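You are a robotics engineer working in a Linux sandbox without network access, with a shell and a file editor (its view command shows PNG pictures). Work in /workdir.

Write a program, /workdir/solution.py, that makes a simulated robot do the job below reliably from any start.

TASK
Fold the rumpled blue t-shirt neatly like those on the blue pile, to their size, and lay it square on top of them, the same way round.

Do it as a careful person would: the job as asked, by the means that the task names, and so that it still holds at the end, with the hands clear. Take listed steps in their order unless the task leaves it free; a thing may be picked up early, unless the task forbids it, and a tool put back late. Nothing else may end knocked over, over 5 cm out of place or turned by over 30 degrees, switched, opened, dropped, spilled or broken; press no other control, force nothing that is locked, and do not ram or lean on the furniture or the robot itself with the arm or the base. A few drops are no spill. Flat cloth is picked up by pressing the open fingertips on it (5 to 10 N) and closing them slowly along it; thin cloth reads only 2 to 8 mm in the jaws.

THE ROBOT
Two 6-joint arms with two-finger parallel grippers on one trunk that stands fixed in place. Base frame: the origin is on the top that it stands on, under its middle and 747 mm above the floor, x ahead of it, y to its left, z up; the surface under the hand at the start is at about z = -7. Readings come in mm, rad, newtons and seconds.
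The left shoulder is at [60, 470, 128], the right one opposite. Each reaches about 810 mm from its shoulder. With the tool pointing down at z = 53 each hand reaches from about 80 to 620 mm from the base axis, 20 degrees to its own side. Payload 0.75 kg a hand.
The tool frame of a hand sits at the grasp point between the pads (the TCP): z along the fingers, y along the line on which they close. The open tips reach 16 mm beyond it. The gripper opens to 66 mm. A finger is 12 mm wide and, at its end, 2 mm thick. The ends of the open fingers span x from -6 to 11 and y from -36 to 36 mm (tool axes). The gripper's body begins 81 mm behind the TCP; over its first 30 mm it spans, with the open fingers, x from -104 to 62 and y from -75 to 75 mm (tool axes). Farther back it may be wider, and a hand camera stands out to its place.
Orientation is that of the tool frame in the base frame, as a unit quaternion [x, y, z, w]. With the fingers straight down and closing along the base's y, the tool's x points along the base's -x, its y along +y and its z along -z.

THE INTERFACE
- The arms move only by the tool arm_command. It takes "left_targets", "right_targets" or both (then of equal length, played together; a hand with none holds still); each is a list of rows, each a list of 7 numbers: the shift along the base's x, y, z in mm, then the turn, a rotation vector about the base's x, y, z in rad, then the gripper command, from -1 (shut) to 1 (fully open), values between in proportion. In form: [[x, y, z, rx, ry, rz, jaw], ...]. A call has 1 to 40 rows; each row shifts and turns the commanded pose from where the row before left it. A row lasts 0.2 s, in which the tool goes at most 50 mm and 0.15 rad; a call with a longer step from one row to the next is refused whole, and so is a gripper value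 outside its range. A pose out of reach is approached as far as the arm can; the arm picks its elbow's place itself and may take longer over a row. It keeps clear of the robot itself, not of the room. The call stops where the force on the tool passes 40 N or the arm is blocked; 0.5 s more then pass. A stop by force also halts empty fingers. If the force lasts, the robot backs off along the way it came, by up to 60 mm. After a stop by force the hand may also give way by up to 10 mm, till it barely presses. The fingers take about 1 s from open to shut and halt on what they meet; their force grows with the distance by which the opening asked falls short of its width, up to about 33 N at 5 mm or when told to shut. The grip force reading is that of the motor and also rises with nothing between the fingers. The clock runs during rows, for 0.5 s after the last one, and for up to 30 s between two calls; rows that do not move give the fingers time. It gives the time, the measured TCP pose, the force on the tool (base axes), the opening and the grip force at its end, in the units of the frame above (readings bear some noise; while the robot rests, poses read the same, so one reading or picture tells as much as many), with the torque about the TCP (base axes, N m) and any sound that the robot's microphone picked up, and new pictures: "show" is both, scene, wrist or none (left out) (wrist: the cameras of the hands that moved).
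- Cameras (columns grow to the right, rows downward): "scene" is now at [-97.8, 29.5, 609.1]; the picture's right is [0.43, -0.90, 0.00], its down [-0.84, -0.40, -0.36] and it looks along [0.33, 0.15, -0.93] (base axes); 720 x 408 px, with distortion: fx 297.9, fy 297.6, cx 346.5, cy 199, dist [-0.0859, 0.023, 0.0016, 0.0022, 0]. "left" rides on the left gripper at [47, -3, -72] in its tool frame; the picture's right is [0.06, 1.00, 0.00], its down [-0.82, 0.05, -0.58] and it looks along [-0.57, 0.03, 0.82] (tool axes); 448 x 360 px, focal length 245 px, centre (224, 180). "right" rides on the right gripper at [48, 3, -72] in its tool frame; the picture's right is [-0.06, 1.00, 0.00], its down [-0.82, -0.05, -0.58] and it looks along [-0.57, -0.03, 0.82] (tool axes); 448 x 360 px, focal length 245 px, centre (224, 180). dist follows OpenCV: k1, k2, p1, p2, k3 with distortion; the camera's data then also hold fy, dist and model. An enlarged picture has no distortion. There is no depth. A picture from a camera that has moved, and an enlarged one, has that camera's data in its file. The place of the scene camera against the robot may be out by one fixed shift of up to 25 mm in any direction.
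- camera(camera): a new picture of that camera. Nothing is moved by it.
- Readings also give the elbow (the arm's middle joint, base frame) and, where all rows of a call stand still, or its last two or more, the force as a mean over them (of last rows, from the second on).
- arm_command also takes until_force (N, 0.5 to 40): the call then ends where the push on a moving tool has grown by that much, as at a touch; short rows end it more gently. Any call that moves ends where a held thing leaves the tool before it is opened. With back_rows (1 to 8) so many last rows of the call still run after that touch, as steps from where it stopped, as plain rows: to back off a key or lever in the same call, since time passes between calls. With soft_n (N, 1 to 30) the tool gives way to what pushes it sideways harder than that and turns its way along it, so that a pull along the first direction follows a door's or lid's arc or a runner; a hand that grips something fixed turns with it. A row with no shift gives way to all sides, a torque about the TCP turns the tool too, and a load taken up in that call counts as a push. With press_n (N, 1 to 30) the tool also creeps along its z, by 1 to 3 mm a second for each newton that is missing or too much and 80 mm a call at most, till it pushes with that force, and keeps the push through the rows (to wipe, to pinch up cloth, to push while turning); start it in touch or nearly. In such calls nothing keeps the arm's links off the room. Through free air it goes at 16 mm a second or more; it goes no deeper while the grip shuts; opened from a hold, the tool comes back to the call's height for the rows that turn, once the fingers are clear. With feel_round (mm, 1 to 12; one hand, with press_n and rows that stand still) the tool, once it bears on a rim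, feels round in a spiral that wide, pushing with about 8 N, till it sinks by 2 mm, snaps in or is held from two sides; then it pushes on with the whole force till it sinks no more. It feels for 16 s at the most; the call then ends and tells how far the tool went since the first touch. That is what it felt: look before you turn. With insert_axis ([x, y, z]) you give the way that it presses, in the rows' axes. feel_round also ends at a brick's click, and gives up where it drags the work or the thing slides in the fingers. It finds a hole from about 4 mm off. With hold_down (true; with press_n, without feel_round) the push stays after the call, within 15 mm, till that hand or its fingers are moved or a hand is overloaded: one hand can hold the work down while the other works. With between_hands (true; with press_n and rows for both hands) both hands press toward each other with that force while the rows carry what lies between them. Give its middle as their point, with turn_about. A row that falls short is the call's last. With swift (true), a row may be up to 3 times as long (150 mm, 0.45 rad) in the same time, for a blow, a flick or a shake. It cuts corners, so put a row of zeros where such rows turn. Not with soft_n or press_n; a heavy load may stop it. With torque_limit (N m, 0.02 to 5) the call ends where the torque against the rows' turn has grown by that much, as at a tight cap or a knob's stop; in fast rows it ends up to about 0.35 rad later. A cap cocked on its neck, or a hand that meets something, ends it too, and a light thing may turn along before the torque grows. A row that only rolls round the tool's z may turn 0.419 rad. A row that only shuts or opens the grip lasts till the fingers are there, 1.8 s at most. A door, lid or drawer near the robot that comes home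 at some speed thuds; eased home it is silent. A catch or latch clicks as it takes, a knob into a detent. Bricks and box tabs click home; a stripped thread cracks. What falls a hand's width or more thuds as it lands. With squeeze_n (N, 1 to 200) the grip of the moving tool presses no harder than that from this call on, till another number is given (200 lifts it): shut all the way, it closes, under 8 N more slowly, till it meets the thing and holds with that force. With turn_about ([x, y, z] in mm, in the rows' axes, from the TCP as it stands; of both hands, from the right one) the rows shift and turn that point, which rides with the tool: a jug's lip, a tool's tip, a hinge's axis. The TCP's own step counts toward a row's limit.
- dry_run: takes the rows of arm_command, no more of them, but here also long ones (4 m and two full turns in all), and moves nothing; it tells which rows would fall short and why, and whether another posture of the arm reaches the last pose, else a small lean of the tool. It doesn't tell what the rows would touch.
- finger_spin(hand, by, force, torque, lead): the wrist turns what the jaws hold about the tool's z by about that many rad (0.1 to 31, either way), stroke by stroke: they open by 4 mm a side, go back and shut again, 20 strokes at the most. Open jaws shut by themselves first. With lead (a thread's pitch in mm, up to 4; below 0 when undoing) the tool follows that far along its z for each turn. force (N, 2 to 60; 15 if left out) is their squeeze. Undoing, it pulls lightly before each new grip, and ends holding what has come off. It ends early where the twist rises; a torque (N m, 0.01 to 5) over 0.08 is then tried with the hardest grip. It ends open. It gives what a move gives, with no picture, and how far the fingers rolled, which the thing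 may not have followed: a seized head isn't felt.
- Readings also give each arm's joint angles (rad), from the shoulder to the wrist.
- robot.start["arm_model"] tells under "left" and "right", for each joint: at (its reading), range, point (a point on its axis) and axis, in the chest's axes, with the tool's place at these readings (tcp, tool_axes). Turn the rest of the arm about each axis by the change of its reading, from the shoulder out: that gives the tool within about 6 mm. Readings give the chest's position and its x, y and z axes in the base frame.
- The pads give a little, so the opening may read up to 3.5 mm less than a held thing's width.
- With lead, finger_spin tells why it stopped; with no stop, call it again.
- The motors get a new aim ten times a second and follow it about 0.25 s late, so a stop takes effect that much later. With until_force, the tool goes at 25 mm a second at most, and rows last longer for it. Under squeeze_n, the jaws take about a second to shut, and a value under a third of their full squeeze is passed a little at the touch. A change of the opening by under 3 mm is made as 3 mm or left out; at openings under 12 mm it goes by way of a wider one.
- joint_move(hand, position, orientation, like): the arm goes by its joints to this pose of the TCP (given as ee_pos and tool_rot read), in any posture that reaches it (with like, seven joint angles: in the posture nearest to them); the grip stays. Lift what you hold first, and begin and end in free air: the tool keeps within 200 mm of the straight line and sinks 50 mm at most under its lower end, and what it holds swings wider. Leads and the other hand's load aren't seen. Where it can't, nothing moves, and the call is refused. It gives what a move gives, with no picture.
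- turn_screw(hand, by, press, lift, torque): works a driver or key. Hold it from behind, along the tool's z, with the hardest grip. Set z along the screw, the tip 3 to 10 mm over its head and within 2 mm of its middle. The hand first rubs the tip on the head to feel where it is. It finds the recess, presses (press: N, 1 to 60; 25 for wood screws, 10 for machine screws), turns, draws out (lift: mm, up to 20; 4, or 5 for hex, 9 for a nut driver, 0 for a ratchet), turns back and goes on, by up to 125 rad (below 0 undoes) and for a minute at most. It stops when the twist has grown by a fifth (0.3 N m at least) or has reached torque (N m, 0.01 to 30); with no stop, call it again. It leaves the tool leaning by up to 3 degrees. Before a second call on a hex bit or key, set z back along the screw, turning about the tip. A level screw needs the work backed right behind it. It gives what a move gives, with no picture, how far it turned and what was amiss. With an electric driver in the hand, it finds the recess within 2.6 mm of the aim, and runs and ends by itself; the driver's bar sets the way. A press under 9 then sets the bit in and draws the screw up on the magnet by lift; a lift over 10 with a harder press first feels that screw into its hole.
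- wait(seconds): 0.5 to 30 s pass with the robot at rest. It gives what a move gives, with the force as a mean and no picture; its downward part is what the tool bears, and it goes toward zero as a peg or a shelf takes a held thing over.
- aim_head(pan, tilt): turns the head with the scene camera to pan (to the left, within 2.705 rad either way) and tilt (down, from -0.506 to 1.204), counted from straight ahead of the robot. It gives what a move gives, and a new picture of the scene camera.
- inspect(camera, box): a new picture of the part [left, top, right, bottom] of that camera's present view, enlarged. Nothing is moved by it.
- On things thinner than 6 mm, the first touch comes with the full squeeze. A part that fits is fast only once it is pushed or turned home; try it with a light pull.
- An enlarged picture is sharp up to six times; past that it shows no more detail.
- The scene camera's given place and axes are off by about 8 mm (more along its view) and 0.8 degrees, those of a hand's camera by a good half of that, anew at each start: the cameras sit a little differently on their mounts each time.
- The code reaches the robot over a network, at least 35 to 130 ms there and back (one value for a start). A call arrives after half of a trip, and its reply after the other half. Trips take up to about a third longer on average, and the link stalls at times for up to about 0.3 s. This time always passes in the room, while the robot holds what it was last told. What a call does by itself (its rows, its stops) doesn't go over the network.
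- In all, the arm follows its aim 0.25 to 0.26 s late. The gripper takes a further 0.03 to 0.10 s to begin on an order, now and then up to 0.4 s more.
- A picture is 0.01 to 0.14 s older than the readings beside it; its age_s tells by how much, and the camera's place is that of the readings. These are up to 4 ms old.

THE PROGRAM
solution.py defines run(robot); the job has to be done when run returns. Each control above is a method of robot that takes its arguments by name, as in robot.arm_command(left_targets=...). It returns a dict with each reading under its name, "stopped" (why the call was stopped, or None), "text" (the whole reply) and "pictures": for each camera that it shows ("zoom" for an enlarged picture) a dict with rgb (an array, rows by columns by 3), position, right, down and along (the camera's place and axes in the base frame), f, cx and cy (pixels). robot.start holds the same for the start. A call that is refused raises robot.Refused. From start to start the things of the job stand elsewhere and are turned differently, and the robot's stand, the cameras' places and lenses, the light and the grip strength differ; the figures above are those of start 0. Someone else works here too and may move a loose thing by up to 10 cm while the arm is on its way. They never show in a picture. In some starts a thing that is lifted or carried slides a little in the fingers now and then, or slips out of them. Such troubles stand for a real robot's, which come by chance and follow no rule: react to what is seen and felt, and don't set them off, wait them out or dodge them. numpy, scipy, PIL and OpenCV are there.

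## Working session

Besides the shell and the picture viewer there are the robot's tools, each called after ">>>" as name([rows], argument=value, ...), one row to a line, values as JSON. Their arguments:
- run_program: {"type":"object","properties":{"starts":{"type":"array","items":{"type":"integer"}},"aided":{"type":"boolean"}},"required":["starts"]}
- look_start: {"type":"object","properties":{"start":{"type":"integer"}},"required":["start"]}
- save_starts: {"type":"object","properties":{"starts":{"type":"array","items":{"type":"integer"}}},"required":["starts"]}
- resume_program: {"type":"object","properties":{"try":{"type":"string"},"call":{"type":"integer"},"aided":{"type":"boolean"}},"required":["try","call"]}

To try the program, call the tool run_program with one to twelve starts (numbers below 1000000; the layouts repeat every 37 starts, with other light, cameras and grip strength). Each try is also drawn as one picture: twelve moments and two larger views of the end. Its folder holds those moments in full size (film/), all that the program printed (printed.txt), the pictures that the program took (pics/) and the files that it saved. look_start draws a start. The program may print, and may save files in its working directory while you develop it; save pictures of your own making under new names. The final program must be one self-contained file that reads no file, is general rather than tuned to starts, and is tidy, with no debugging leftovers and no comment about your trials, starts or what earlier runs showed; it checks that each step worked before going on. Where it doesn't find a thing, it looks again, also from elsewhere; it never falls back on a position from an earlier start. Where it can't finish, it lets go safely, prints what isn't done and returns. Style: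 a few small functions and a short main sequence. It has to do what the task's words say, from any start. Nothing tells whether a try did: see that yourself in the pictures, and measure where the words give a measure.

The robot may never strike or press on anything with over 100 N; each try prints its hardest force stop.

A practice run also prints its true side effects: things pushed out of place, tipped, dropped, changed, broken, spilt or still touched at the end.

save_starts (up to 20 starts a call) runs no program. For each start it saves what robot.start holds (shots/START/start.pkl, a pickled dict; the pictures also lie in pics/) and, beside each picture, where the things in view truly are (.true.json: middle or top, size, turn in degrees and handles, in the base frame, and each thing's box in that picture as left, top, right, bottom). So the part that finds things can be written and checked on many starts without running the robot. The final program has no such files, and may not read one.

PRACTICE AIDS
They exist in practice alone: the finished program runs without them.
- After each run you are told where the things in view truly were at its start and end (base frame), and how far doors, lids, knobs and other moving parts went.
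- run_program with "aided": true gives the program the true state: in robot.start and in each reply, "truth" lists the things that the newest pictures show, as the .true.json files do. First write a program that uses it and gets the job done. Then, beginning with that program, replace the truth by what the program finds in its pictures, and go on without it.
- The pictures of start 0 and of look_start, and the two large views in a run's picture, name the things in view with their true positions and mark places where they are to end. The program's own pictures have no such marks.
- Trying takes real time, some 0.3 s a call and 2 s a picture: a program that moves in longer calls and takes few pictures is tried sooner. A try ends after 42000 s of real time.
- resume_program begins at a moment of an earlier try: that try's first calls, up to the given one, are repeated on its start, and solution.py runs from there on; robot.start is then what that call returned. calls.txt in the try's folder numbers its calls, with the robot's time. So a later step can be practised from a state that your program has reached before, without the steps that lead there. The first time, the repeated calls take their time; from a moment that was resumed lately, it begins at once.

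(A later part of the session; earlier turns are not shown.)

```bash
cd /workdir; cat src/c_z_pattern.py src/d_unfold.py src/e_fold.py src/z_main.py
```

```text
# A flat shirt: u across from its middle, v up from its hem. Its sides are folded in along u = +-FOLD.
HEM, CUFF, SLEEVE, FOLD, NECK = np.array([[152, 0], [205, 246], [253, 327], [85, 416], [54, 432]], float)
HALF = np.array([HEM, [162, 259], CUFF, SLEEVE, [150, 384], FOLD, NECK, [25, 424]])
WAIST, SEAM = np.array([[94, 20], [105, 379]], float)  # where the fold line is pinched
PATTERN = np.r_[HALF, HALF[::-1] * [-1, 1]]
RIM = np.concatenate([np.linspace(a, b, int(length(b - a) / 5), endpoint=False)
                      for a, b in zip(PATTERN, np.roll(PATTERN, -1, 0))])


class Shirt:
    """The flat pattern, matched to the part of the shirt that lies on the table in front of the hands."""

    def __init__(self, view, mask, flat, turns):
        self.flat, self.face_up = flat, area(printed(view, mask)) > 100
        self.area = area(mask & flat)
        self.depth = CELL * (ndimage.distance_transform_edt(mask) - ndimage.distance_transform_edt(~mask))
        votes = cv2.resize(np.float32(flat * (2.0 * mask - 1)), None, fx=0.25, fy=0.25, interpolation=cv2.INTER_AREA)
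        cell, middle, found = 4 * CELL, np.array([0, 220]), []
        for turn in turns:
            shape = turned(PATTERN - middle, turn)[:, ::-1] / cell + 40
            stencil = cv2.fillPoly(np.zeros((81, 81), np.float32), [np.int32(shape * 8)], 1, shift=3)
            score = cv2.filter2D(votes, -1, stencil, borderType=cv2.BORDER_CONSTANT)
            best = ORIGIN + cell * (np.array(np.unravel_index(score.argmax(), score.shape)) + 0.4)
            found.append((score.max() / votes.clip(0).sum(), *(best - turned(middle, turn)), turn))
        self.match, *pose = max(found)
        self.pose, self.misfit = self.refine(np.array(pose), np.ones(len(RIM)))

    def refine(self, start, weights):
        """The pose that best lays the weighted rim on the outline, and how far off it still is."""
        def read(field, pose):
            cells = (pose[:2] + turned(RIM, pose[2]) - ORIGIN) / CELL
            return ndimage.map_coordinates(field, cells.T, order=1, output=float)
        weights = weights * read(self.flat, start)
        pose = least_squares(lambda p: np.r_[weights * read(self.depth, p), 0.1 * (p - start)], start,
                             loss="soft_l1", f_scale=3).x
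        return pose, np.abs(read(self.depth, pose)) @ weights / max(weights.sum(), 1e-6)

    def find(self, point):
        """Where a point of the pattern lies, how the cloth is turned there, and the misfit around it."""
        pose, misfit = self.refine(self.pose, np.exp(-(length(RIM - point) / 130) ** 2))
        return pose[:2] + turned(point, pose[2]), pose[2], misfit

    def spot(self, place):
        """The point of the pattern that lies at a place."""
        return turned(place - self.pose[:2], -self.pose[2])


# ---------------------------------------------------------------- opening the shirt out

DIAGONAL = length(HEM - SLEEVE * [-1, 1]) - 40  # between grips at a corner of the hem and the opposite sleeve

# Pairs of points for the left and the right hand. Laying the shirt out by the second pair bares the first.
HOLDS = [(WAIST, SEAM), (HEM, SEAM)]

# Ways in which the shirt hangs: the x at which each hand begins to lay it down, and how deep it hangs there.
# Held across its middle it hangs doubled, and held by a side it lands with that side folded in.
DOUBLED, CORNERED, CREASED = ((70, 50), (255, 255)), ((40, -40), (275, 305)), ((70, -40), (235, 305))


def nip(rig, hand, tip, outward):
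    """The place for a pinch that takes an edge or corner, with one finger outside it.

    The left hand has only one way round, from which it turns along with the shirt and twists no corner.
    """
    point = tip - 4 * unit(outward)
    return point, rig.stance(hand, point, [outward + 90] if hand == L else [outward + 90, outward - 90]), outward + 180


def take_tip(rig, hand, toward=None):
    """Pinch the shirt's sharpest tip, or the one that lies farthest in a direction."""
    _, mask = shirt_view(rig)
    tips = corners(mask, 45 if toward is None else 25)
    if toward is not None:
        edge = outline(mask)
        ahead = edge @ unit(toward)
        tips.sort(key=lambda c: -c[0] @ unit(toward))
        tips.insert(sum(p @ unit(toward) > ahead.max() - 35 for p, _ in tips), (edge[ahead.argmax()], toward))
    for tip, outward in tips:
        try:
            place = nip(rig, hand, tip, outward)
        except Setback:
            continue
        free = length(at_height(tip, 0) - rig.tip(OTHER[hand])) > 120
        if free and rig.room(tip) > 20 and length(GRID[rig.pile.shadow] - tip).min() > 30:
            return rig.pinch({hand: place}, EDGE)
    raise Lost("no tip of the shirt is within reach")


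def trail(rig, hand):
    """Let the shirt hang from one hand, lay its lowest point down and take that with the other hand.

    Gives the length of cloth between the hands.
    """
    here = rig.tip(hand)
    if hand == R:
        start, way = [np.clip(rig.edge[0] - 160, 150, 240), min(rig.pile.side - 70, 60)], -90
    else:
        start, way = [min(rig.edge[0] - 200, 170), -90], np.interp(rig.pile.side, [60, 200], [15, 55])

    def stage(gone, z):
        return {hand: ([*(start + gone * unit(way)), z], -72 * OUT[hand])}
    rig.withdraw([OTHER[hand]])
    rig.move({hand: ([(here[0] + 220) / 2, min(here[1], 20), max(here[2], 250)], rig.heading(hand))},
             stage(80, 450), stage(0, 520))
    rig.grip([hand], 0, 4)
    if hand == R:
        end = [min(start[0] + 65, 240), start[1] - 480, 25]
        rig.move(stage(0, 470), stage(140, 350), stage(270, 230), {R: (end, 90)}, step=32)
        take_tip(rig, L, way + 180)
        return rig.span() + 20
    for short in (0, 140):
        rig.move(stage(0, 470 - short), stage(140, 350 - short), stage(190, 300 - short), step=32)
        if min((GRID[shirt_view(rig)[1]] - start) @ unit(way)) < 75:
            take_tip(rig, R, way + 180)
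            return DIAGONAL - short
    raise Setback("the shirt hangs in a bunch")


def lay_out(rig, span, hang):
    """Hang the shirt from both hands and lay it out away from the robot, along the table's far edge."""
    firsts, depths = hang
    away = rig.away()
    y = turned(rig.pile.middle, -away)[1] - rig.pile.width / 2
    y = min(y + 45, 180) if hang == DOUBLED else min(y - 75, 60)
    last = np.clip(280 if hang == CREASED else 320, rig.edge[0] - 16, rig.edge[0] + 15)
    last = min(last, 430 if hang == DOUBLED else 378 + 0.3 * y)
    wound = 115 * (hang == CORNERED)  # the left hand turns along with the corner that it holds

    def stage(xs, z, lean=0):
        left, right = turned(np.c_[xs, [y, y - span]], away)
        out = right - SHOULDER[R][:2]
        push = out * max(115 / length(out) - 1, 0)
        high = max(rig.table + z, rig.pile.top + 50 - 4 * rig.pile.distance(left + push))
        return {L: ([*(left + push), high], away - 90 + wound, 0 if wound else -lean),
                R: ([*(right + push), rig.table + z], away + 90, lean)}

    def ahead(z, first, depth):
        wiped = np.clip(last - 1.1 * (depth - 23), first + 35, first + 75)
        return np.interp(z, [max(depth - 15 - (last - wiped) / 1.1, 8), depth - 15, depth + 15], [last, wiped, first])

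    def laying(z):
        return stage([ahead(z, *side) for side in zip(firsts, depths)], z, 30 * max(1 - z / 280, 0))
    rig.move({h: (np.maximum(rig.tip(h), [130, -np.inf, 170]), rig.heading(h)) for h in HANDS},
             stage([200, 200], min(depths[1] + 60, 420)), laying(min(depths[1] + 50, 420)), step=38)
    rig.move(laying(depths[1] + 20), step=8)
    rig.move(*map(laying, np.linspace(depths[1] - 15, 8, 8)), step=32)


def laid_shirt(rig, hang):
    """The shirt as it lies in front of the hands that have laid it out."""
    view, mask = shirt_view(rig)
    ahead = (GRID - rig.tip(R)[:2]) @ unit(rig.away())
    return Shirt(view, mask, (ahead < -50) & ~rig.pile.shadow & np.isfinite(view[..., 0]),
                 range(0, 360, 3) if hang == DOUBLED else range(150, 220, 3))


def draw_back(rig):
    """Bring what is held beyond the table's edge back onto the table, so that it stays there when let go."""
    back = np.clip(2 * (325 - rig.edge[0]), 0, 60) * unit(rig.away() + 180)
    if back.any():
        rig.follow([{h: (rig.tip(h) + [*part * back, z], rig.rot(h)) for h in HANDS} for part, z in ((0.4, 65), (1, 12))], 25)


def grip_at(rig, shirt, hand, point):
    """The place for a pinch at a point of the pattern, which has to lie flat and bare."""
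    place, turn, misfit = shirt.find(point)
    while off_plates(place - [20, 0]) < 26:
        place = place + [0, 2]
    if misfit > 9 or place[0] > rig.tip(hand)[0] - 90:
        raise Setback("the shirt does not lie open")
    return place, rig.stance(hand, place, [turn + 90 * OUT[hand]]), turn + angle([0.3 * point[0], 220] - point)


def next_hold(rig, shirt, least_match):
    """The best pair of points to hold next, and the pinches that it takes; None if there is none."""
    if shirt.match < least_match or shirt.area < 45000 or abs(wrap(shirt.pose[2])) < 100:
        return None
    for pair in [np.multiply(pair, [side, 1]) for pair in HOLDS for side in (1, -1)]:
        kept = pair[0, 1] == HEM[1]
        if kept and length(shirt.spot(rig.tip(L)[:2]) - pair[0]) > 80:
            continue
        try:
            return pair, {h: grip_at(rig, shirt, h, p) for h, p in zip(HANDS, pair) if h == R or not kept}
        except Setback:
            continue
    return None


def on_pile(rig):
    """Whether the shirt lies on the pile rather than on the table."""
    with suppress(Lost):
        if area(shirt_view(rig)[1]) > 15000:
            return False
    return rig.pile.covered(rig)


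def pick_up(rig):
    """Get hold of a tip of the shirt with the right hand, wherever it is."""
    rig.clear()
    if on_pile(rig):
        place = rig.pile.middle + 70 * unit(rig.pile.collar)
        rig.pinch({L: (place, bearing(L, place), 0)}, INSIDE, rig.pile.top + 30)
        rig.clear()
    try:
        take_tip(rig, R)
    except Lost:
        take_tip(rig, L)
        trail(rig, L)


def change_hold(rig, shirt, changes):
    """Work toward a hold by a corner of the hem in the left hand and the opposite sleeve in the right.

    Where the shirt lies open and one hand has its part already, the other takes its own. Otherwise one hand
    takes the tip that points at the robot, and the other the lowest point of the shirt as it hangs from there.
    Gives the length of cloth between the hands.
    """
    _, mask = shirt_view(rig)
    stuck, turn = changes[-2:] == [L, L], shirt.pose[2] % 360
    lies_open = shirt.match > 0.85 and shirt.area > 43000
    if lies_open and 193 < turn < 222 and changes[-1:] != [R]:
        changes.append(R)
        rig.release([R])
        take_tip(rig, R, turn + 20)
        return DIAGONAL
    rig.shift({L: [0, -45, 0]}, step=15)
    if lies_open and 258 < turn < 285:
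        corner = nip(rig, L, shirt.find([18 - HEM[0], 0])[0], turn - 100)
        rig.release([L])
        rig.pinch({L: corner}, EDGE)
        return DIAGONAL - 10
    known = lies_open and shirt.area > 60000 and 165 < turn < 258
    toward = turn - 45 if known else 210 if stuck else 170
    tip = max((p for p, _ in corners(mask, 35)), key=lambda p: p @ unit(toward), default=ORIGIN)
    sleeve = any(30 < length(p - tip) < 105 for p, _ in corners(mask, 30)) or lies_open and 35 < turn < 65
    changes.append(R if (stuck or sleeve) and not known else L)
    rig.release(changes[-1:])
    take_tip(rig, changes[-1], toward)
    return trail(rig, changes[-1])


def open_out(rig):
    """From any state, try to lay the shirt out face down with its far side folded in."""
    pick_up(rig)
    span, hang, face_down, changes, turns = trail(rig, R), DOUBLED, False, [], 0
    while hang != DOUBLED or rig.now["time"] < PATIENCE + 100:
        lay_out(rig, span, hang)
        shirt = laid_shirt(rig, hang)
        if face_down and shirt.match > rig.limit(0.93, 0.89):
            return rig.withdraw()
        hold = next_hold(rig, shirt, 0.85 + 0.02 * turns)
        if hold is None or hang != CREASED:
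            draw_back(rig)
        if hold is None:
            span, hang, face_down, turns = change_hold(rig, shirt, changes), DOUBLED, False, 0
        else:
            pair, places = hold
            rig.release(places)
            grips = rig.pinch(places, INSIDE)
            span = length(pair[0] - pair[1]) - sum(length(shirt.find(pair[int(h == R)])[0] - grips[h][0]) for h in grips)
            span, hang = (span + 6, CREASED) if L in places else (span - 15, CORNERED)
            face_down, changes, turns = hang == CREASED and shirt.face_up, [], turns + (hang == CREASED)
    raise Setback("the shirt does not lie open")


# ---------------------------------------------------------------- folding and stacking

FREE = np.array([240, 20])  # where both wrists have the most play


class Folded:
    """The partly folded shirt, in a frame that is turned with it: its outline and its bounds."""

    def __init__(self, rig, thick):
        _, mask = shirt_view(rig, thick)
        points, edge = GRID[mask], outline(mask)
        _, size, tilt = cv2.minAreaRect(edge.astype(np.float32))
        self.fill = area(mask) / np.prod(size)
        if self.fill > 0.84:
            turn = wrap(tilt, 90)
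        else:
            turns = np.r_[-30:30:0.5]
            ahead = edge @ unit(turns)
            turn = turns[np.exp(-((ahead - np.percentile(ahead, 92, axis=0)) / 5) ** 2).sum(0).argmax()]
        self.turn, self.points, self.edge = turn, turned(points, -turn), turned(edge, -turn)
        (self.near, self.right), (self.far, self.left) = np.percentile(self.points, [1, 99], axis=0) + [[-2], [2]]
        self.right = self.edge[:, 1].min()

    def checked(self, rig, *wanted):
        """Make sure that it is a neat rectangle of about this width and length."""
        size = np.array([self.far - self.near, self.left - self.right])
        if self.fill < 0.82 or np.abs(size - wanted).max() > rig.limit(13, 22):
            raise Setback(f"a fold did not come out neat ({size[0]:.0f} x {size[1]:.0f} mm, {self.fill:.0%} filled)")
        return self

    def place(self, x, y):
        return turned([x, y], self.turn)

    def sides(self, y):
        """Where the near and the far side lie around a y."""
        return np.percentile(self.points[np.abs(self.points[:, 1] - y) < 35, 0], [1, 99]) + [-2, 2]

    def corners(self, end, depth):
        """Points near the far and the near corner of the left (1) or the right (-1) end, so far in from that end."""
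        near, far = self.sides(self.left - 30 if end > 0 else self.right + 55)
        return np.array([[x, end * (max(end * self.edge[np.abs(self.edge[:, 0] - x) < 5, 1]) - depth)]
                         for x in (far - 15, near + 17)])

    def gripped(self, grips):
        return turned([grips[h][0] for h in HANDS], -self.turn)

    def sighted(self, rig, guess):
        """How far the collar end has been drawn; dark places are the arms and count neither way."""
        end = self.points[self.points[:, 1] < self.right + 150]
        around = self.place(*(guess + [end[:, 0].mean(), self.right])) + 170 * unit(np.r_[0:360:45]).T
        view = sample(rig.look(at_height(around, 0)), at_height(GRID, rig.table + 6))
        cloth, red = blueness(view) > rig.blue, np.nan_to_num(view[..., 0])
        votes = np.where(cloth, 1.0, -1.0 * (red > 0.5 * np.percentile(red[red > 0], 80)))
        votes *= (turned(GRID, -self.turn)[..., 1] < self.right + guess[1] + 65) & (rig.room(GRID) > 5)
        shifts = guess + np.mgrid[-45:46:3, -45:46:3].reshape(2, -1).T
        cells = (turned(end + shifts[:, None], self.turn) - ORIGIN) / CELL
        scores = ndimage.map_coordinates(votes, cells.T, order=1).sum(0)
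        return shifts[np.argmax(scores - 0.03 * length(shifts - guess) ** 2)]


def carried(grips, shifts, heights, lean=0, toward=0):
    """The stage with the hands shifted from their grips, and their fingers leaning toward a direction."""
    shifts, heights = np.broadcast_to(shifts, (2, 2)), np.broadcast_to(heights, 2)
    return {h: ([*(grips[h][0] + v), z], grips[h][1], lean * unit(toward - grips[h][1])[1])
            for h, v, z in zip(HANDS, shifts, heights)}


def fold_side(rig):
    """Fold the near side in, by its sleeve and its corner of the hem, to the width of the pile.

    First the shirt is drawn back from the table's edge; where the pole is in the way, by lifting that side.
    """
    shirt = Folded(rig, 8)
    tips = np.array([shirt.edge[np.argmax(shirt.edge @ [-1, 1])] - [0, 16],
                     shirt.edge[np.argmax(shirt.edge @ [-1, -0.4])] + [4, 2]])
    grips = rig.pinch({h: nip(rig, h, shirt.place(*tip), shirt.turn + 180) for h, tip in zip(HANDS, tips)}, EDGE)
    tips = shirt.gripped(grips)
    droop = np.clip(tips[1, 1] - (shirt.right + NECK[1] - SLEEVE[1] - 5), 0, 25)
    grips[R] = grips[R][0] - shirt.place(0, droop), grips[R][1] + 0.4 * droop
    widths = rig.pile.width - np.array([30, 16])  # it widens when it is stroked flat
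    cramped = tips[0, 0] < 90
    back = np.clip(min(rig.edge[0] - 245, 28) - rig.room(shirt.place(shirt.far, -100)), 0, 55 if cramped else 30)
    ways = 2 * ([shirt.sides(y)[1] - x for x, y in tips] - widths) - [35, 38]

    def stage(part):
        shifts = np.outer(part * ways - back * (part if cramped else 1), unit(shirt.turn))
        heights = np.maximum((15 + 0.3 * ways) * np.sin(np.pi * part), cramped * 2 * back * (1 - part ** 2))
        return carried(grips, shifts, rig.table + 14 + heights, 30 * part, shirt.turn + 180)
    rig.move(stage(0), step=15)
    rig.move(*map(stage, np.linspace(0.2, 1, 5)), step=25)
    now = Folded(rig, 8)
    ways += np.clip(2 * ([np.ptp(now.sides(y)) for y in (now.left - 30, now.right + 100)] - widths), 0, 60)
    rig.move(stage(1), step=15)
    rig.withdraw()
    return Folded(rig, 10).checked(rig, rig.pile.width - 22, NECK[1] - 8)


def fold_half(rig, strip):
    """Draw the strip within reach of both hands and fold its hem up, to the length of the pile."""
    rig.pitch[R] = 30
    grips = rig.pinch({h: (p, rig.stance(h, p, [strip.turn]), strip.turn - 90)
                       for h, p in zip(HANDS, turned(strip.corners(1, 4), strip.turn))}, EDGE)
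    short = np.clip(2 * rig.pile.length - NECK[1] + 36, 58, 66)
    across, along = [strip.sides(strip.right + short).mean(), strip.right + short] - strip.gripped(grips).mean(0)
    draw = min(rig.pile.side - 30, 70) - strip.place(strip.near, strip.right + rig.pile.length)[1]
    shift = np.array([-10, max(draw, 0)])

    def stage(y, z, x=0):
        return carried(grips, strip.place(*(shift + [across + x, y])), rig.table + z)
    rig.move(carried(grips, strip.place(0, -45), rig.table + 110), stage(-60, 150, 10), step=25)
    rig.pitch[R] = 12
    rig.move(stage(0.52 * along, 150, 15), stage(0.68 * along, 135, 20), step=25)
    shift = strip.sighted(rig, shift)
    rig.pitch[R] = 30
    rig.move(stage(0.82 * along, 100), stage(0.95 * along, 45), step=25)
    rig.settle(stage(along, 26))
    rig.release(HANDS, dict.fromkeys(HANDS, [*strip.place(0, -38), 3]))
    rig.park()
    return Folded(rig, 16).checked(rig, rig.pile.width - 19, rig.pile.length - 8)


class Packet:
    """The folded shirt, carried by both sides near its collar.

    Facing is the direction in which its collar would point if it lay face down, and depth is the distance
    from the hands to its fold.
    """

    def __init__(self, rig, shirt):
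        self.length = shirt.left - shirt.right
        line = shirt.right + np.clip(2 * self.length - NECK[1] + 34, 62, 90)  # far enough down to catch the hem
        near, far = shirt.sides(line + 10)
        self.rig, self.pile, self.place = rig, rig.pile, shirt.place((near + far) / 2, line)
        self.width, self.depth, self.facing = far - near, shirt.left - line, shirt.turn - 90
        self.swing = wrap(self.pile.collar + 180 - self.facing)
        self.sense = np.sign(self.swing)
        self.twist = {L: 0, R: 180 - 180 * self.sense}

    def outward(self, hand):
        return self.facing + 90 * self.sense * OUT[hand]

    def grips(self, place, span):
        points = {h: place + span / 2 * unit(self.outward(h)) for h in HANDS}
        return {h: (p, np.clip(self.facing + self.twist[h], *(bearing(h, p) + np.r_[-158, 166])), self.outward(h) + 180)
                for h, p in points.items()}

    def stage(self, place, z, lean, span=None):
        """The hands part only a little in each move, so that the soft joints do not tear the shirt out of them."""
        span = span or min(self.width - 42, self.rig.span() + 7)
        out = self.grips(place, span)[R][0] - SHOULDER[R][:2]
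        place = place - out * max(1 - (838 - 0.39 * z) / length(out), 0)
        return {h: ([*point, z], heading, *(lean * unit(inward - heading)[::-1]))
                for h, (point, heading, inward) in self.grips(place, span).items()}

    def lift(self):
        """Pick it up, going toward its fold till it hangs free, and swing it into line with the pile."""
        self.rig.pitch = {L: 20, R: 0}
        self.rig.pinch(self.grips(self.place, self.width - 35), ALL_LAYERS)
        span = self.rig.span() - 8
        way = [self.stage(self.place - back * unit(self.facing), self.rig.table + z, lean, span)
               for back, z, lean in ((30, 80, 10), (70, 190, 15))]
        for _ in range(2):
            self.facing += self.swing / 2
            way.append(self.stage(FREE, self.pile.top + self.depth + 30, 25, span))
        self.rig.move(*way, step=30)

    def turn_over(self):
        """With the fingers leaning at each other, half a turn of both hands brings them round to the front."""
        way = []
        for part in (0, 1, 1, 1, 1):
            self.twist = {h: self.twist[h] - 45 * part * self.sense * OUT[h] for h in HANDS}
            way.append(self.stage(FREE, self.pile.top + self.depth + 30, 50, self.rig.span()))
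        self.rig.move(*way)
        self.rig.leeway = 12
        if min(self.rig.read(h, "finger_gap") for h in HANDS) < 3.3:
            raise Setback("some layers slipped out of the fingers")

    def lay(self):
        """Set its fold down on the pile and lay the rest down from there, a little short of its place."""
        def above(back, z):
            place = self.place - back * (self.depth * unit(self.pile.collar) + 8 * unit(self.outward(L)))
            return self.stage(place, self.pile.top + z * self.depth, 45)
        self.place = self.pile.middle + (self.depth - self.length / 2 - 22) * unit(self.pile.collar)
        self.rig.move(above(1.0, 1.22), step=25)
        self.rig.move(above(1.0, 0.93), step=12)
        self.rig.move(above(0.7, 0.82), above(0.45, 0.63), above(0.22, 0.38), step=20)
        self.rig.settle(above(0, 0.14))

    def align(self):
        """Draw it into place by its lettering. It is only pulled, as pushing would crease it."""
        for part in (0.5, 0.7, 1):
            offset = self.pile.offset(self.rig, self.pile.view(self.rig, 45))
            if offset is None:
                break
            short = (self.length - self.pile.length) / 2 + 8 - offset[0]
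            self.place = self.place + max(part * short, -4) * unit(self.pile.collar)
            self.rig.settle(self.stage(self.place, self.pile.top + 26, 45, self.rig.span()))

    def let_go(self):
        """Slip the fingers out sideways; they rise a little first, as an arm sags when it begins to draw back."""
        self.rig.grip(HANDS, 32)
        places = {h: self.rig.tip(h)[:2] for h in HANDS}
        for out, up, step in ((0, 37, 12), (12, 40, 12), (32, 48, 12), (32, 90, 45)):
            self.rig.follow([{h: (at_height(p + out * unit(self.outward(h)), self.pile.top + up), self.rig.rot(h))
                              for h, p in places.items()}], step)
        self.rig.leeway = 0

    def stroke(self, ahead, span, spread, shift=(0, 0)):
        """Press it down on both sides, so far ahead of the pile's middle, to spread it out and to shift it.

        The right arm presses harder than the left, and gets the shorter stroke. Near the collar a hand that
        would be pushed fingers first stays up, as it could get caught.
        """
        rig, shift = self.rig, turned(np.subtract(shift, [0, 0.3 * spread]), self.pile.collar)
        place = self.pile.middle + ahead * unit(self.pile.collar) - shift
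        ways = {h: spread * unit(self.outward(h)) + shift for h in HANDS}
        hands = [h for h in HANDS if ahead < 0 or ways[h] @ unit(self.outward(h)) > -3]
        above, down = (self.stage(place, self.pile.top + z, 38, span) for z in (75, 28))
        rig.opening = dict.fromkeys(HANDS, 12)
        rig.move(above)
        rig.settle(above | {h: down[h] for h in hands})
        force = 6 if hands == [L] else 2
        rig.touch(hands, 12, force)
        rig.play({h: [[*ways[h] / 4, 0, 0, 0, 0]] * 4 for h in hands}, press_n=force, insert_axis=[0, 0, -1])
        rig.shift(dict.fromkeys(hands, [0, 0, 70]))
        rig.move(self.stage(self.place + 20 * unit(self.outward(R)), self.pile.top + 85, 38, 220))

    def tidy(self):
        """Stroke it smooth, and draw the end that is more out of place square; it is never pushed together."""
        self.stroke(48, 94, 19)
        across_print = [12, -35]
        for ahead, spread in ((70, 12), (60, 4), (60, 3), (60, 3), (60, 3), (60, 3)):
            (fold, collar), faults = self.pile.top_shirt(self.rig)
            if spread < 10 and across_print and {"is creased", "does not show its print"} & set(faults):
                self.stroke(across_print.pop(0), 120, 15)
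            elif spread > 10 or abs(collar[1]) > max(abs(fold[1]), 9) or collar[0] < -12:
                self.stroke(ahead, 114, spread, np.clip(-collar - [3, 0], [0, -22], 22))
            elif abs(fold[1]) > 9 or fold[0] > 12:
                self.stroke(-65, 100, spread, np.clip(-fold + [3, 0], -22, [0, 22]))
            else:
                break


def stack(rig, shirt):
    """Turn the folded shirt over and lay it square on the pile."""
    rig.pile = Pile(rig, rig.pile.top)
    packet = Packet(rig, shirt)
    packet.lift()
    packet.turn_over()
    packet.lay()
    packet.align()
    packet.let_go()
    with suppress(Setback):
        packet.tidy()
    rig.park()
    if not rig.pile.covered(rig):
        raise Setback("the shirt has not stayed on the pile")
    for fault in rig.pile.top_shirt(rig)[1]:
        raise Setback(f"the folded shirt {fault}")


# ---------------------------------------------------------------- the job

def run(robot):
    rig = Rig(robot)
    for _ in range(ATTEMPTS):
        try:
            if rig.pile is None:
                survey(rig)
            open_out(rig)
            strip = fold_side(rig)
            stack(rig, fold_half(rig, strip))
            return print("The shirt lies folded on the pile.")
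        except (Setback, robot.Refused) as trouble:
            print(f"Setback: {trouble}.")
        if rig.now["time"] > PATIENCE:
            break
    try:
        rig.clear()
    except (Setback, robot.Refused) as trouble:
        rig.grip(HANDS, 26)
        print(f"The hands have let go, but could not be moved clear: {trouble}.")
    print("Not done: the shirt does not lie neatly folded on the pile.")
```

```bash
cd /workdir; cat src/a_vision.py
```

```text
"""Fold the rumpled t-shirt like those on the pile and lay it on top of them.

Lengths are in mm and angles in degrees. All planning is done in a work frame: the base frame,
mirrored where needed so that the pile is on the left.
"""
from contextlib import suppress

import cv2
import numpy as np
from scipy import ndimage
from scipy.optimize import least_squares
from scipy.spatial import cKDTree
from scipy.spatial.transform import Rotation

ATTEMPTS, PATIENCE = 12, 1500  # after so many attempts or seconds the shirt is not picked up anew

# The robot.
L, R = HANDS = ("left", "right")
OUT, OTHER = {L: 1, R: -1}, {L: R, R: L}
PARKED = {L: [300, 480, 240], R: [300, -480, 240]}
SHOULDER = {L: np.array([60.0, 470, 128]), R: np.array([60.0, -470, 128])}
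PLATE = (170, 364)  # front and inner edge of the black plates under the arms
TIP = np.array([2.5, 0, 16])  # fingertips in the tool frame
DOWN = Rotation.from_quat([0, 1, 0, 0])

# Top views are maps of the table with this cell size and extent.
CELL, ORIGIN, CELLS = 2.0, np.array([-200.0, -600.0]), (440, 600)
GRID = ORIGIN + CELL * np.stack(np.indices(CELLS), -1)


class Setback(Exception):
    """A step did not work."""


class Lost(Setback):
    """No part of the shirt is in sight and within reach."""


# ---------------------------------------------------------------- geometry

def unit(deg):
    return np.array([np.cos(np.radians(deg)), np.sin(np.radians(deg))])


def angle(v):
    return float(np.degrees(np.arctan2(v[1], v[0])))


def wrap(deg, period=360):
    return (deg + period / 2) % period - period / 2


def length(v):
    return np.linalg.norm(v, axis=-1)


def turned(points, deg):
    return np.asarray(points) @ np.array([unit(deg), unit(deg + 90)])


def project(cam, points):
    """Pixels at which a camera sees the points."""
    d = np.asarray(points, float) - cam["position"]
    depth = np.maximum(d @ cam["along"], 1e-3)
    x, y = d @ cam["right"] / depth, d @ cam["down"] / depth
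    k1, k2, p1, p2, k3 = cam["dist"]
    r2 = np.minimum(x * x + y * y, 4)
    k = 1 + k1 * r2 + k2 * r2 ** 2 + k3 * r2 ** 3
    x, y = x * k + 2 * p1 * x * y + p2 * (r2 + 2 * x * x), y * k + p1 * (r2 + 2 * y * y) + 2 * p2 * x * y
    return np.stack([cam["cx"] + cam["f"] * x, cam["cy"] + cam["fy"] * y], -1)


def on_plane(cam, pixels, z):
    """Points at height z that a camera sees at the pixels."""
    matrix = np.array([[cam["f"], 0, cam["cx"]], [0, cam["fy"], cam["cy"]], [0, 0, 1]])
    x, y = cv2.undistortPoints(pixels.reshape(-1, 1, 2), matrix, cam["dist"]).reshape(-1, 2).T
    rays = cam["along"] + np.outer(x, cam["right"]) + np.outer(y, cam["down"])
    return (cam["position"] + rays * (z - cam["position"][2]) / rays[:, 2:])[:, :2]


def sample(cam, points):
    """Colours that a camera sees at a 2-d array of points; NaN outside its picture."""
    uv = project(cam, points).astype(np.float32)
    return cv2.remap(cam["rgb"].astype(np.float32), uv[..., 0], uv[..., 1], cv2.INTER_LINEAR,
                     borderValue=(np.nan,) * 3)


def at_height(points, z):
    points = np.asarray(points, float)
    return np.concatenate([points, np.full(points.shape[:-1] + (1,), z)], -1)


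def remounted(cam, error):
    """The camera with a shift of its place and a turn about its own axes applied."""
    axes = Rotation.from_rotvec(error[3:]).as_matrix() @ [cam["right"], cam["down"], cam["along"]]
    return dict(cam, position=cam["position"] + error[:3], right=axes[0], down=axes[1], along=axes[2])


def mounting_error(cam):
    """Shift and turn of the scene camera that put the edges of the arms' plates in their places."""
    front = [([PLATE[0], s * y], [1, 0]) for s in (1, -1) for y in range(PLATE[1] + 8, PLATE[1] + 205, 6)]
    inner = [([x, s * PLATE[1]], [0, -s]) for s in (1, -1) for x in range(-126, PLATE[0] - 7, 6)]
    points, normals = np.array(front + inner, float).transpose(1, 0, 2)
    error, scale = np.zeros(6), np.array([15, 15, 15, 0.01, 0.01, 0.01])
    for reach in (45, 12, 8):
        guess = remounted(cam, error)
        probes = at_height(points[:, None] + normals[:, None] * np.arange(-reach, reach, 0.5)[:, None], 0)
        warmth = sample(guess, probes) @ [1, 0, -0.5]
        rise = ndimage.gaussian_filter1d(np.nan_to_num(warmth), 2, axis=1, order=1)
        good = np.isfinite(warmth).all(1)
        good &= rise.max(1) > 0.3 * np.percentile(rise.max(1)[good], 70)
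        pixels = project(guess, probes[np.arange(len(points)), rise.argmax(1)])[good]

        def misfit(e):
            off = (on_plane(remounted(cam, e), pixels, 0) - points[good]) * normals[good]
            return np.r_[off.sum(1), 1.5 * e / scale]
        error = least_squares(misfit, error, loss="soft_l1" if reach > 20 else "cauchy",
                              f_scale=1.5, x_scale=scale).x
    return error


# ---------------------------------------------------------------- pictures

def blueness(rgb):
    red, green, blue = np.moveaxis(cv2.GaussianBlur(np.nan_to_num(rgb), (0, 0), 0.7) + 6, -1, 0)
    return np.log((green + blue) / (2 * red))


def blobs(mask, least):
    """Connected parts of a mask of at least so many mm2, holes filled, the largest first."""
    labels, count = ndimage.label(ndimage.binary_opening(ndimage.binary_fill_holes(mask)))
    sizes = np.bincount(labels.ravel())[1:] * CELL ** 2
    return [labels == i + 1 for i in np.argsort(-sizes) if sizes[i] >= least]


def area(mask):
    return mask.sum() * CELL ** 2


def breadth(points):
    """The spread of points in the direction in which it is least."""
    return np.sqrt(np.linalg.eigvalsh(np.cov(points.T))[0])


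def outline(mask):
    """Points along the edge of a blob in a top view."""
    contour = max(cv2.findContours(mask.astype(np.uint8), cv2.RETR_EXTERNAL, cv2.CHAIN_APPROX_NONE)[0], key=len)
    return ORIGIN + CELL * contour[:, 0, ::-1]


def emblem(rgb, cloth):
    """Mask of the yellow print on the cloth."""
    red, green, blue = np.moveaxis(np.nan_to_num(rgb), -1, 0)
    cloth = ndimage.binary_erosion(ndimage.binary_fill_holes(ndimage.binary_dilation(cloth, iterations=6)), iterations=9)
    return ndimage.binary_opening(ndimage.binary_fill_holes(cloth & (red > 1.25 * blue + 10) & (green > blue + 10)))


def printed_blob(rgb, least_blue):
    """Masks of the piece of cloth that shows the most of the yellow print, and of that print."""
    found = blobs(blueness(rgb) > least_blue, 15000) or [np.zeros(CELLS, bool)]
    return max(((cloth, emblem(rgb, cloth)) for cloth in found), key=lambda pair: pair[1].sum())


def printed(rgb, cloth):
    """Mask of the whole print on the cloth, with the white lettering."""
    inner, blue, red = ndimage.binary_erosion(cloth, iterations=3), blueness(rgb), rgb[..., 0]
    return inner & (blue < 0.5 * np.median(blue[inner])) & (red > 1.5 * np.median(red[inner]))


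def lettering(rgb, least_blue):
    """Votes for the white lettering: 1 on it, -1 on cloth and table, 0 on the dark grippers."""
    blue, rgb = blueness(rgb), np.nan_to_num(rgb)
    cloth = blue > least_blue
    bright = rgb > np.percentile(rgb[cloth][:, 2], 70)
    return np.float32(np.select([cloth, blue > -0.2], [-1, bright[..., 2]], -1 * bright[..., 0]))


def best_fit(votes, points, turns):
    """The mean vote, the place and the turn at which a figure of points fits a top view best."""
    found, size = [], int(length(points).max() / CELL) + 1
    for turn in turns:
        stencil = np.zeros((2 * size + 1, 2 * size + 1), np.float32)
        np.add.at(stencil, tuple(np.round(turned(points, turn) / CELL + size).astype(int).T), 1 / len(points))
        score = cv2.filter2D(votes, -1, stencil, borderType=cv2.BORDER_CONSTANT)
        found.append((score.max(), *GRID.reshape(-1, 2)[score.argmax()], turn))
    return max(found)


def far_edge(rgb):
    """The table's far edge as (x at y = 0, dx/dy): the nearest line along which the colour changes."""
    logs = np.log(cv2.GaussianBlur(rgb, (0, 0), 1.5) + 8)
    cloth = ndimage.binary_dilation(ndimage.binary_fill_holes(blueness(rgb) > 0.3), iterations=12)
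    step = np.roll(logs, -4, 0) - np.roll(logs, 4, 0)
    contrast = np.clip(length(step - 0.87 * step.mean(-1, keepdims=True)) - 0.03, 0, 0.11)
    known = np.isfinite(contrast) & ~cloth & (np.abs(GRID - [430, 0]) < [235, 420]).all(-1)
    x, y = GRID[known].T
    slopes, lines = np.arange(-0.2, 0.2, 0.01), []
    for slope in slopes:
        rows = np.round((x - slope * y) / 4).astype(int)
        lines.append(np.bincount(rows, contrast[known], 200) / (np.bincount(rows, minlength=200) + 150))
    lines = ndimage.gaussian_filter(lines, 1)
    lines[len(slopes) // 2, 175] = 0.045  # stands for an edge that lies beyond the view
    first = np.argmax(lines.max(0) > 0.8 * lines.max())
    best, row = np.unravel_index(lines[:, :first + 5].argmax(), (len(slopes), first + 5))
    return 4.0 * row - 2, slopes[best]


def corners(mask, radius=45):
    """Tips of a blob as (point, outward direction), the sharpest first."""
    edge, inside = outline(mask), GRID[mask]
    near = cKDTree(inside).query_ball_point(edge, radius)
    found = []
    for i in np.argsort([len(n) for n in near]):
        if len(near[i]) * CELL ** 2 < 0.42 * np.pi * radius ** 2 and all(length(edge[i] - p) > radius for p, _ in found):
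            found.append((edge[i], angle(edge[i] - inside[near[i]].mean(0))))
    return found
```

```bash
cd /workdir; cat dev/tops.py; ls runs | grep 076; ls runs/076_start447 | head -50
```

```text
# usage: tops.py ncols scale run:slice ...  e.g. 030_start38:-8:   (cropped top views) -> tmp/a.png
import sys,glob,os
sys.path.insert(0,'/workdir')
from dev.util import *
if os.path.exists('tmp/a.png'): os.remove('tmp/a.png')
ims=[]; s=float(sys.argv[2])
for a in sys.argv[3:]:
    r,*sl=a.split(':')
    for d in sorted(glob.glob('runs/'+r)):
      for f in sorted(glob.glob(d+'/v*top.png'))[slice(*[int(x) if x else None for x in sl or ['']])]:
        im=np.ascontiguousarray(cv2.imread(f)[20:280,70:390,::-1]); im=cv2.resize(im,None,fx=s,fy=s,interpolation=cv2.INTER_AREA if s<1 else cv2.INTER_CUBIC)
        cv2.putText(im,f[5:-8].replace('_start',':'),(3,12),0,0.4,(255,255,255),1); ims.append(im)
save('tmp/a.png',grid(ims,int(sys.argv[1])))
076_start447
076_start462
076_start463
076_start499
076_start500
076_start521
076_start537
076_start558
076_start573
076_start595
076_start610
calls.txt
film
film.png
log.txt
m012.npz
m013.npz
m023.npz
m032.npz
m044.npz
m058.npz
m070.npz
m072.npz
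m076.npz
m088.npz
m089.npz
m099.npz
m101.npz
m104.npz
m113.npz
m115.npz
m119.npz
m131.npz
m140.npz
m142.npz
m146.npz
m160.npz
m169.npz
m171.npz
m175.npz
m188.npz
m198.npz
m200.npz
m212.npz
m214.npz
m218.npz
m231.npz
m240.npz
m242.npz
m246.npz
m258.npz
pics
printed.txt
solution.py
state.pkl
v012_top.png
v013_top.png
v023_top.png
v032_top.png
v044_top.png
v058_top.png
```

```bash
cd /workdir; python3 dev/tops.py 6 0.9 076_start447:0:18 076_start462:0:12; cat runs/076_start447/printed.txt | head -40 | cut -c1-200
```

```text
(no output)
```

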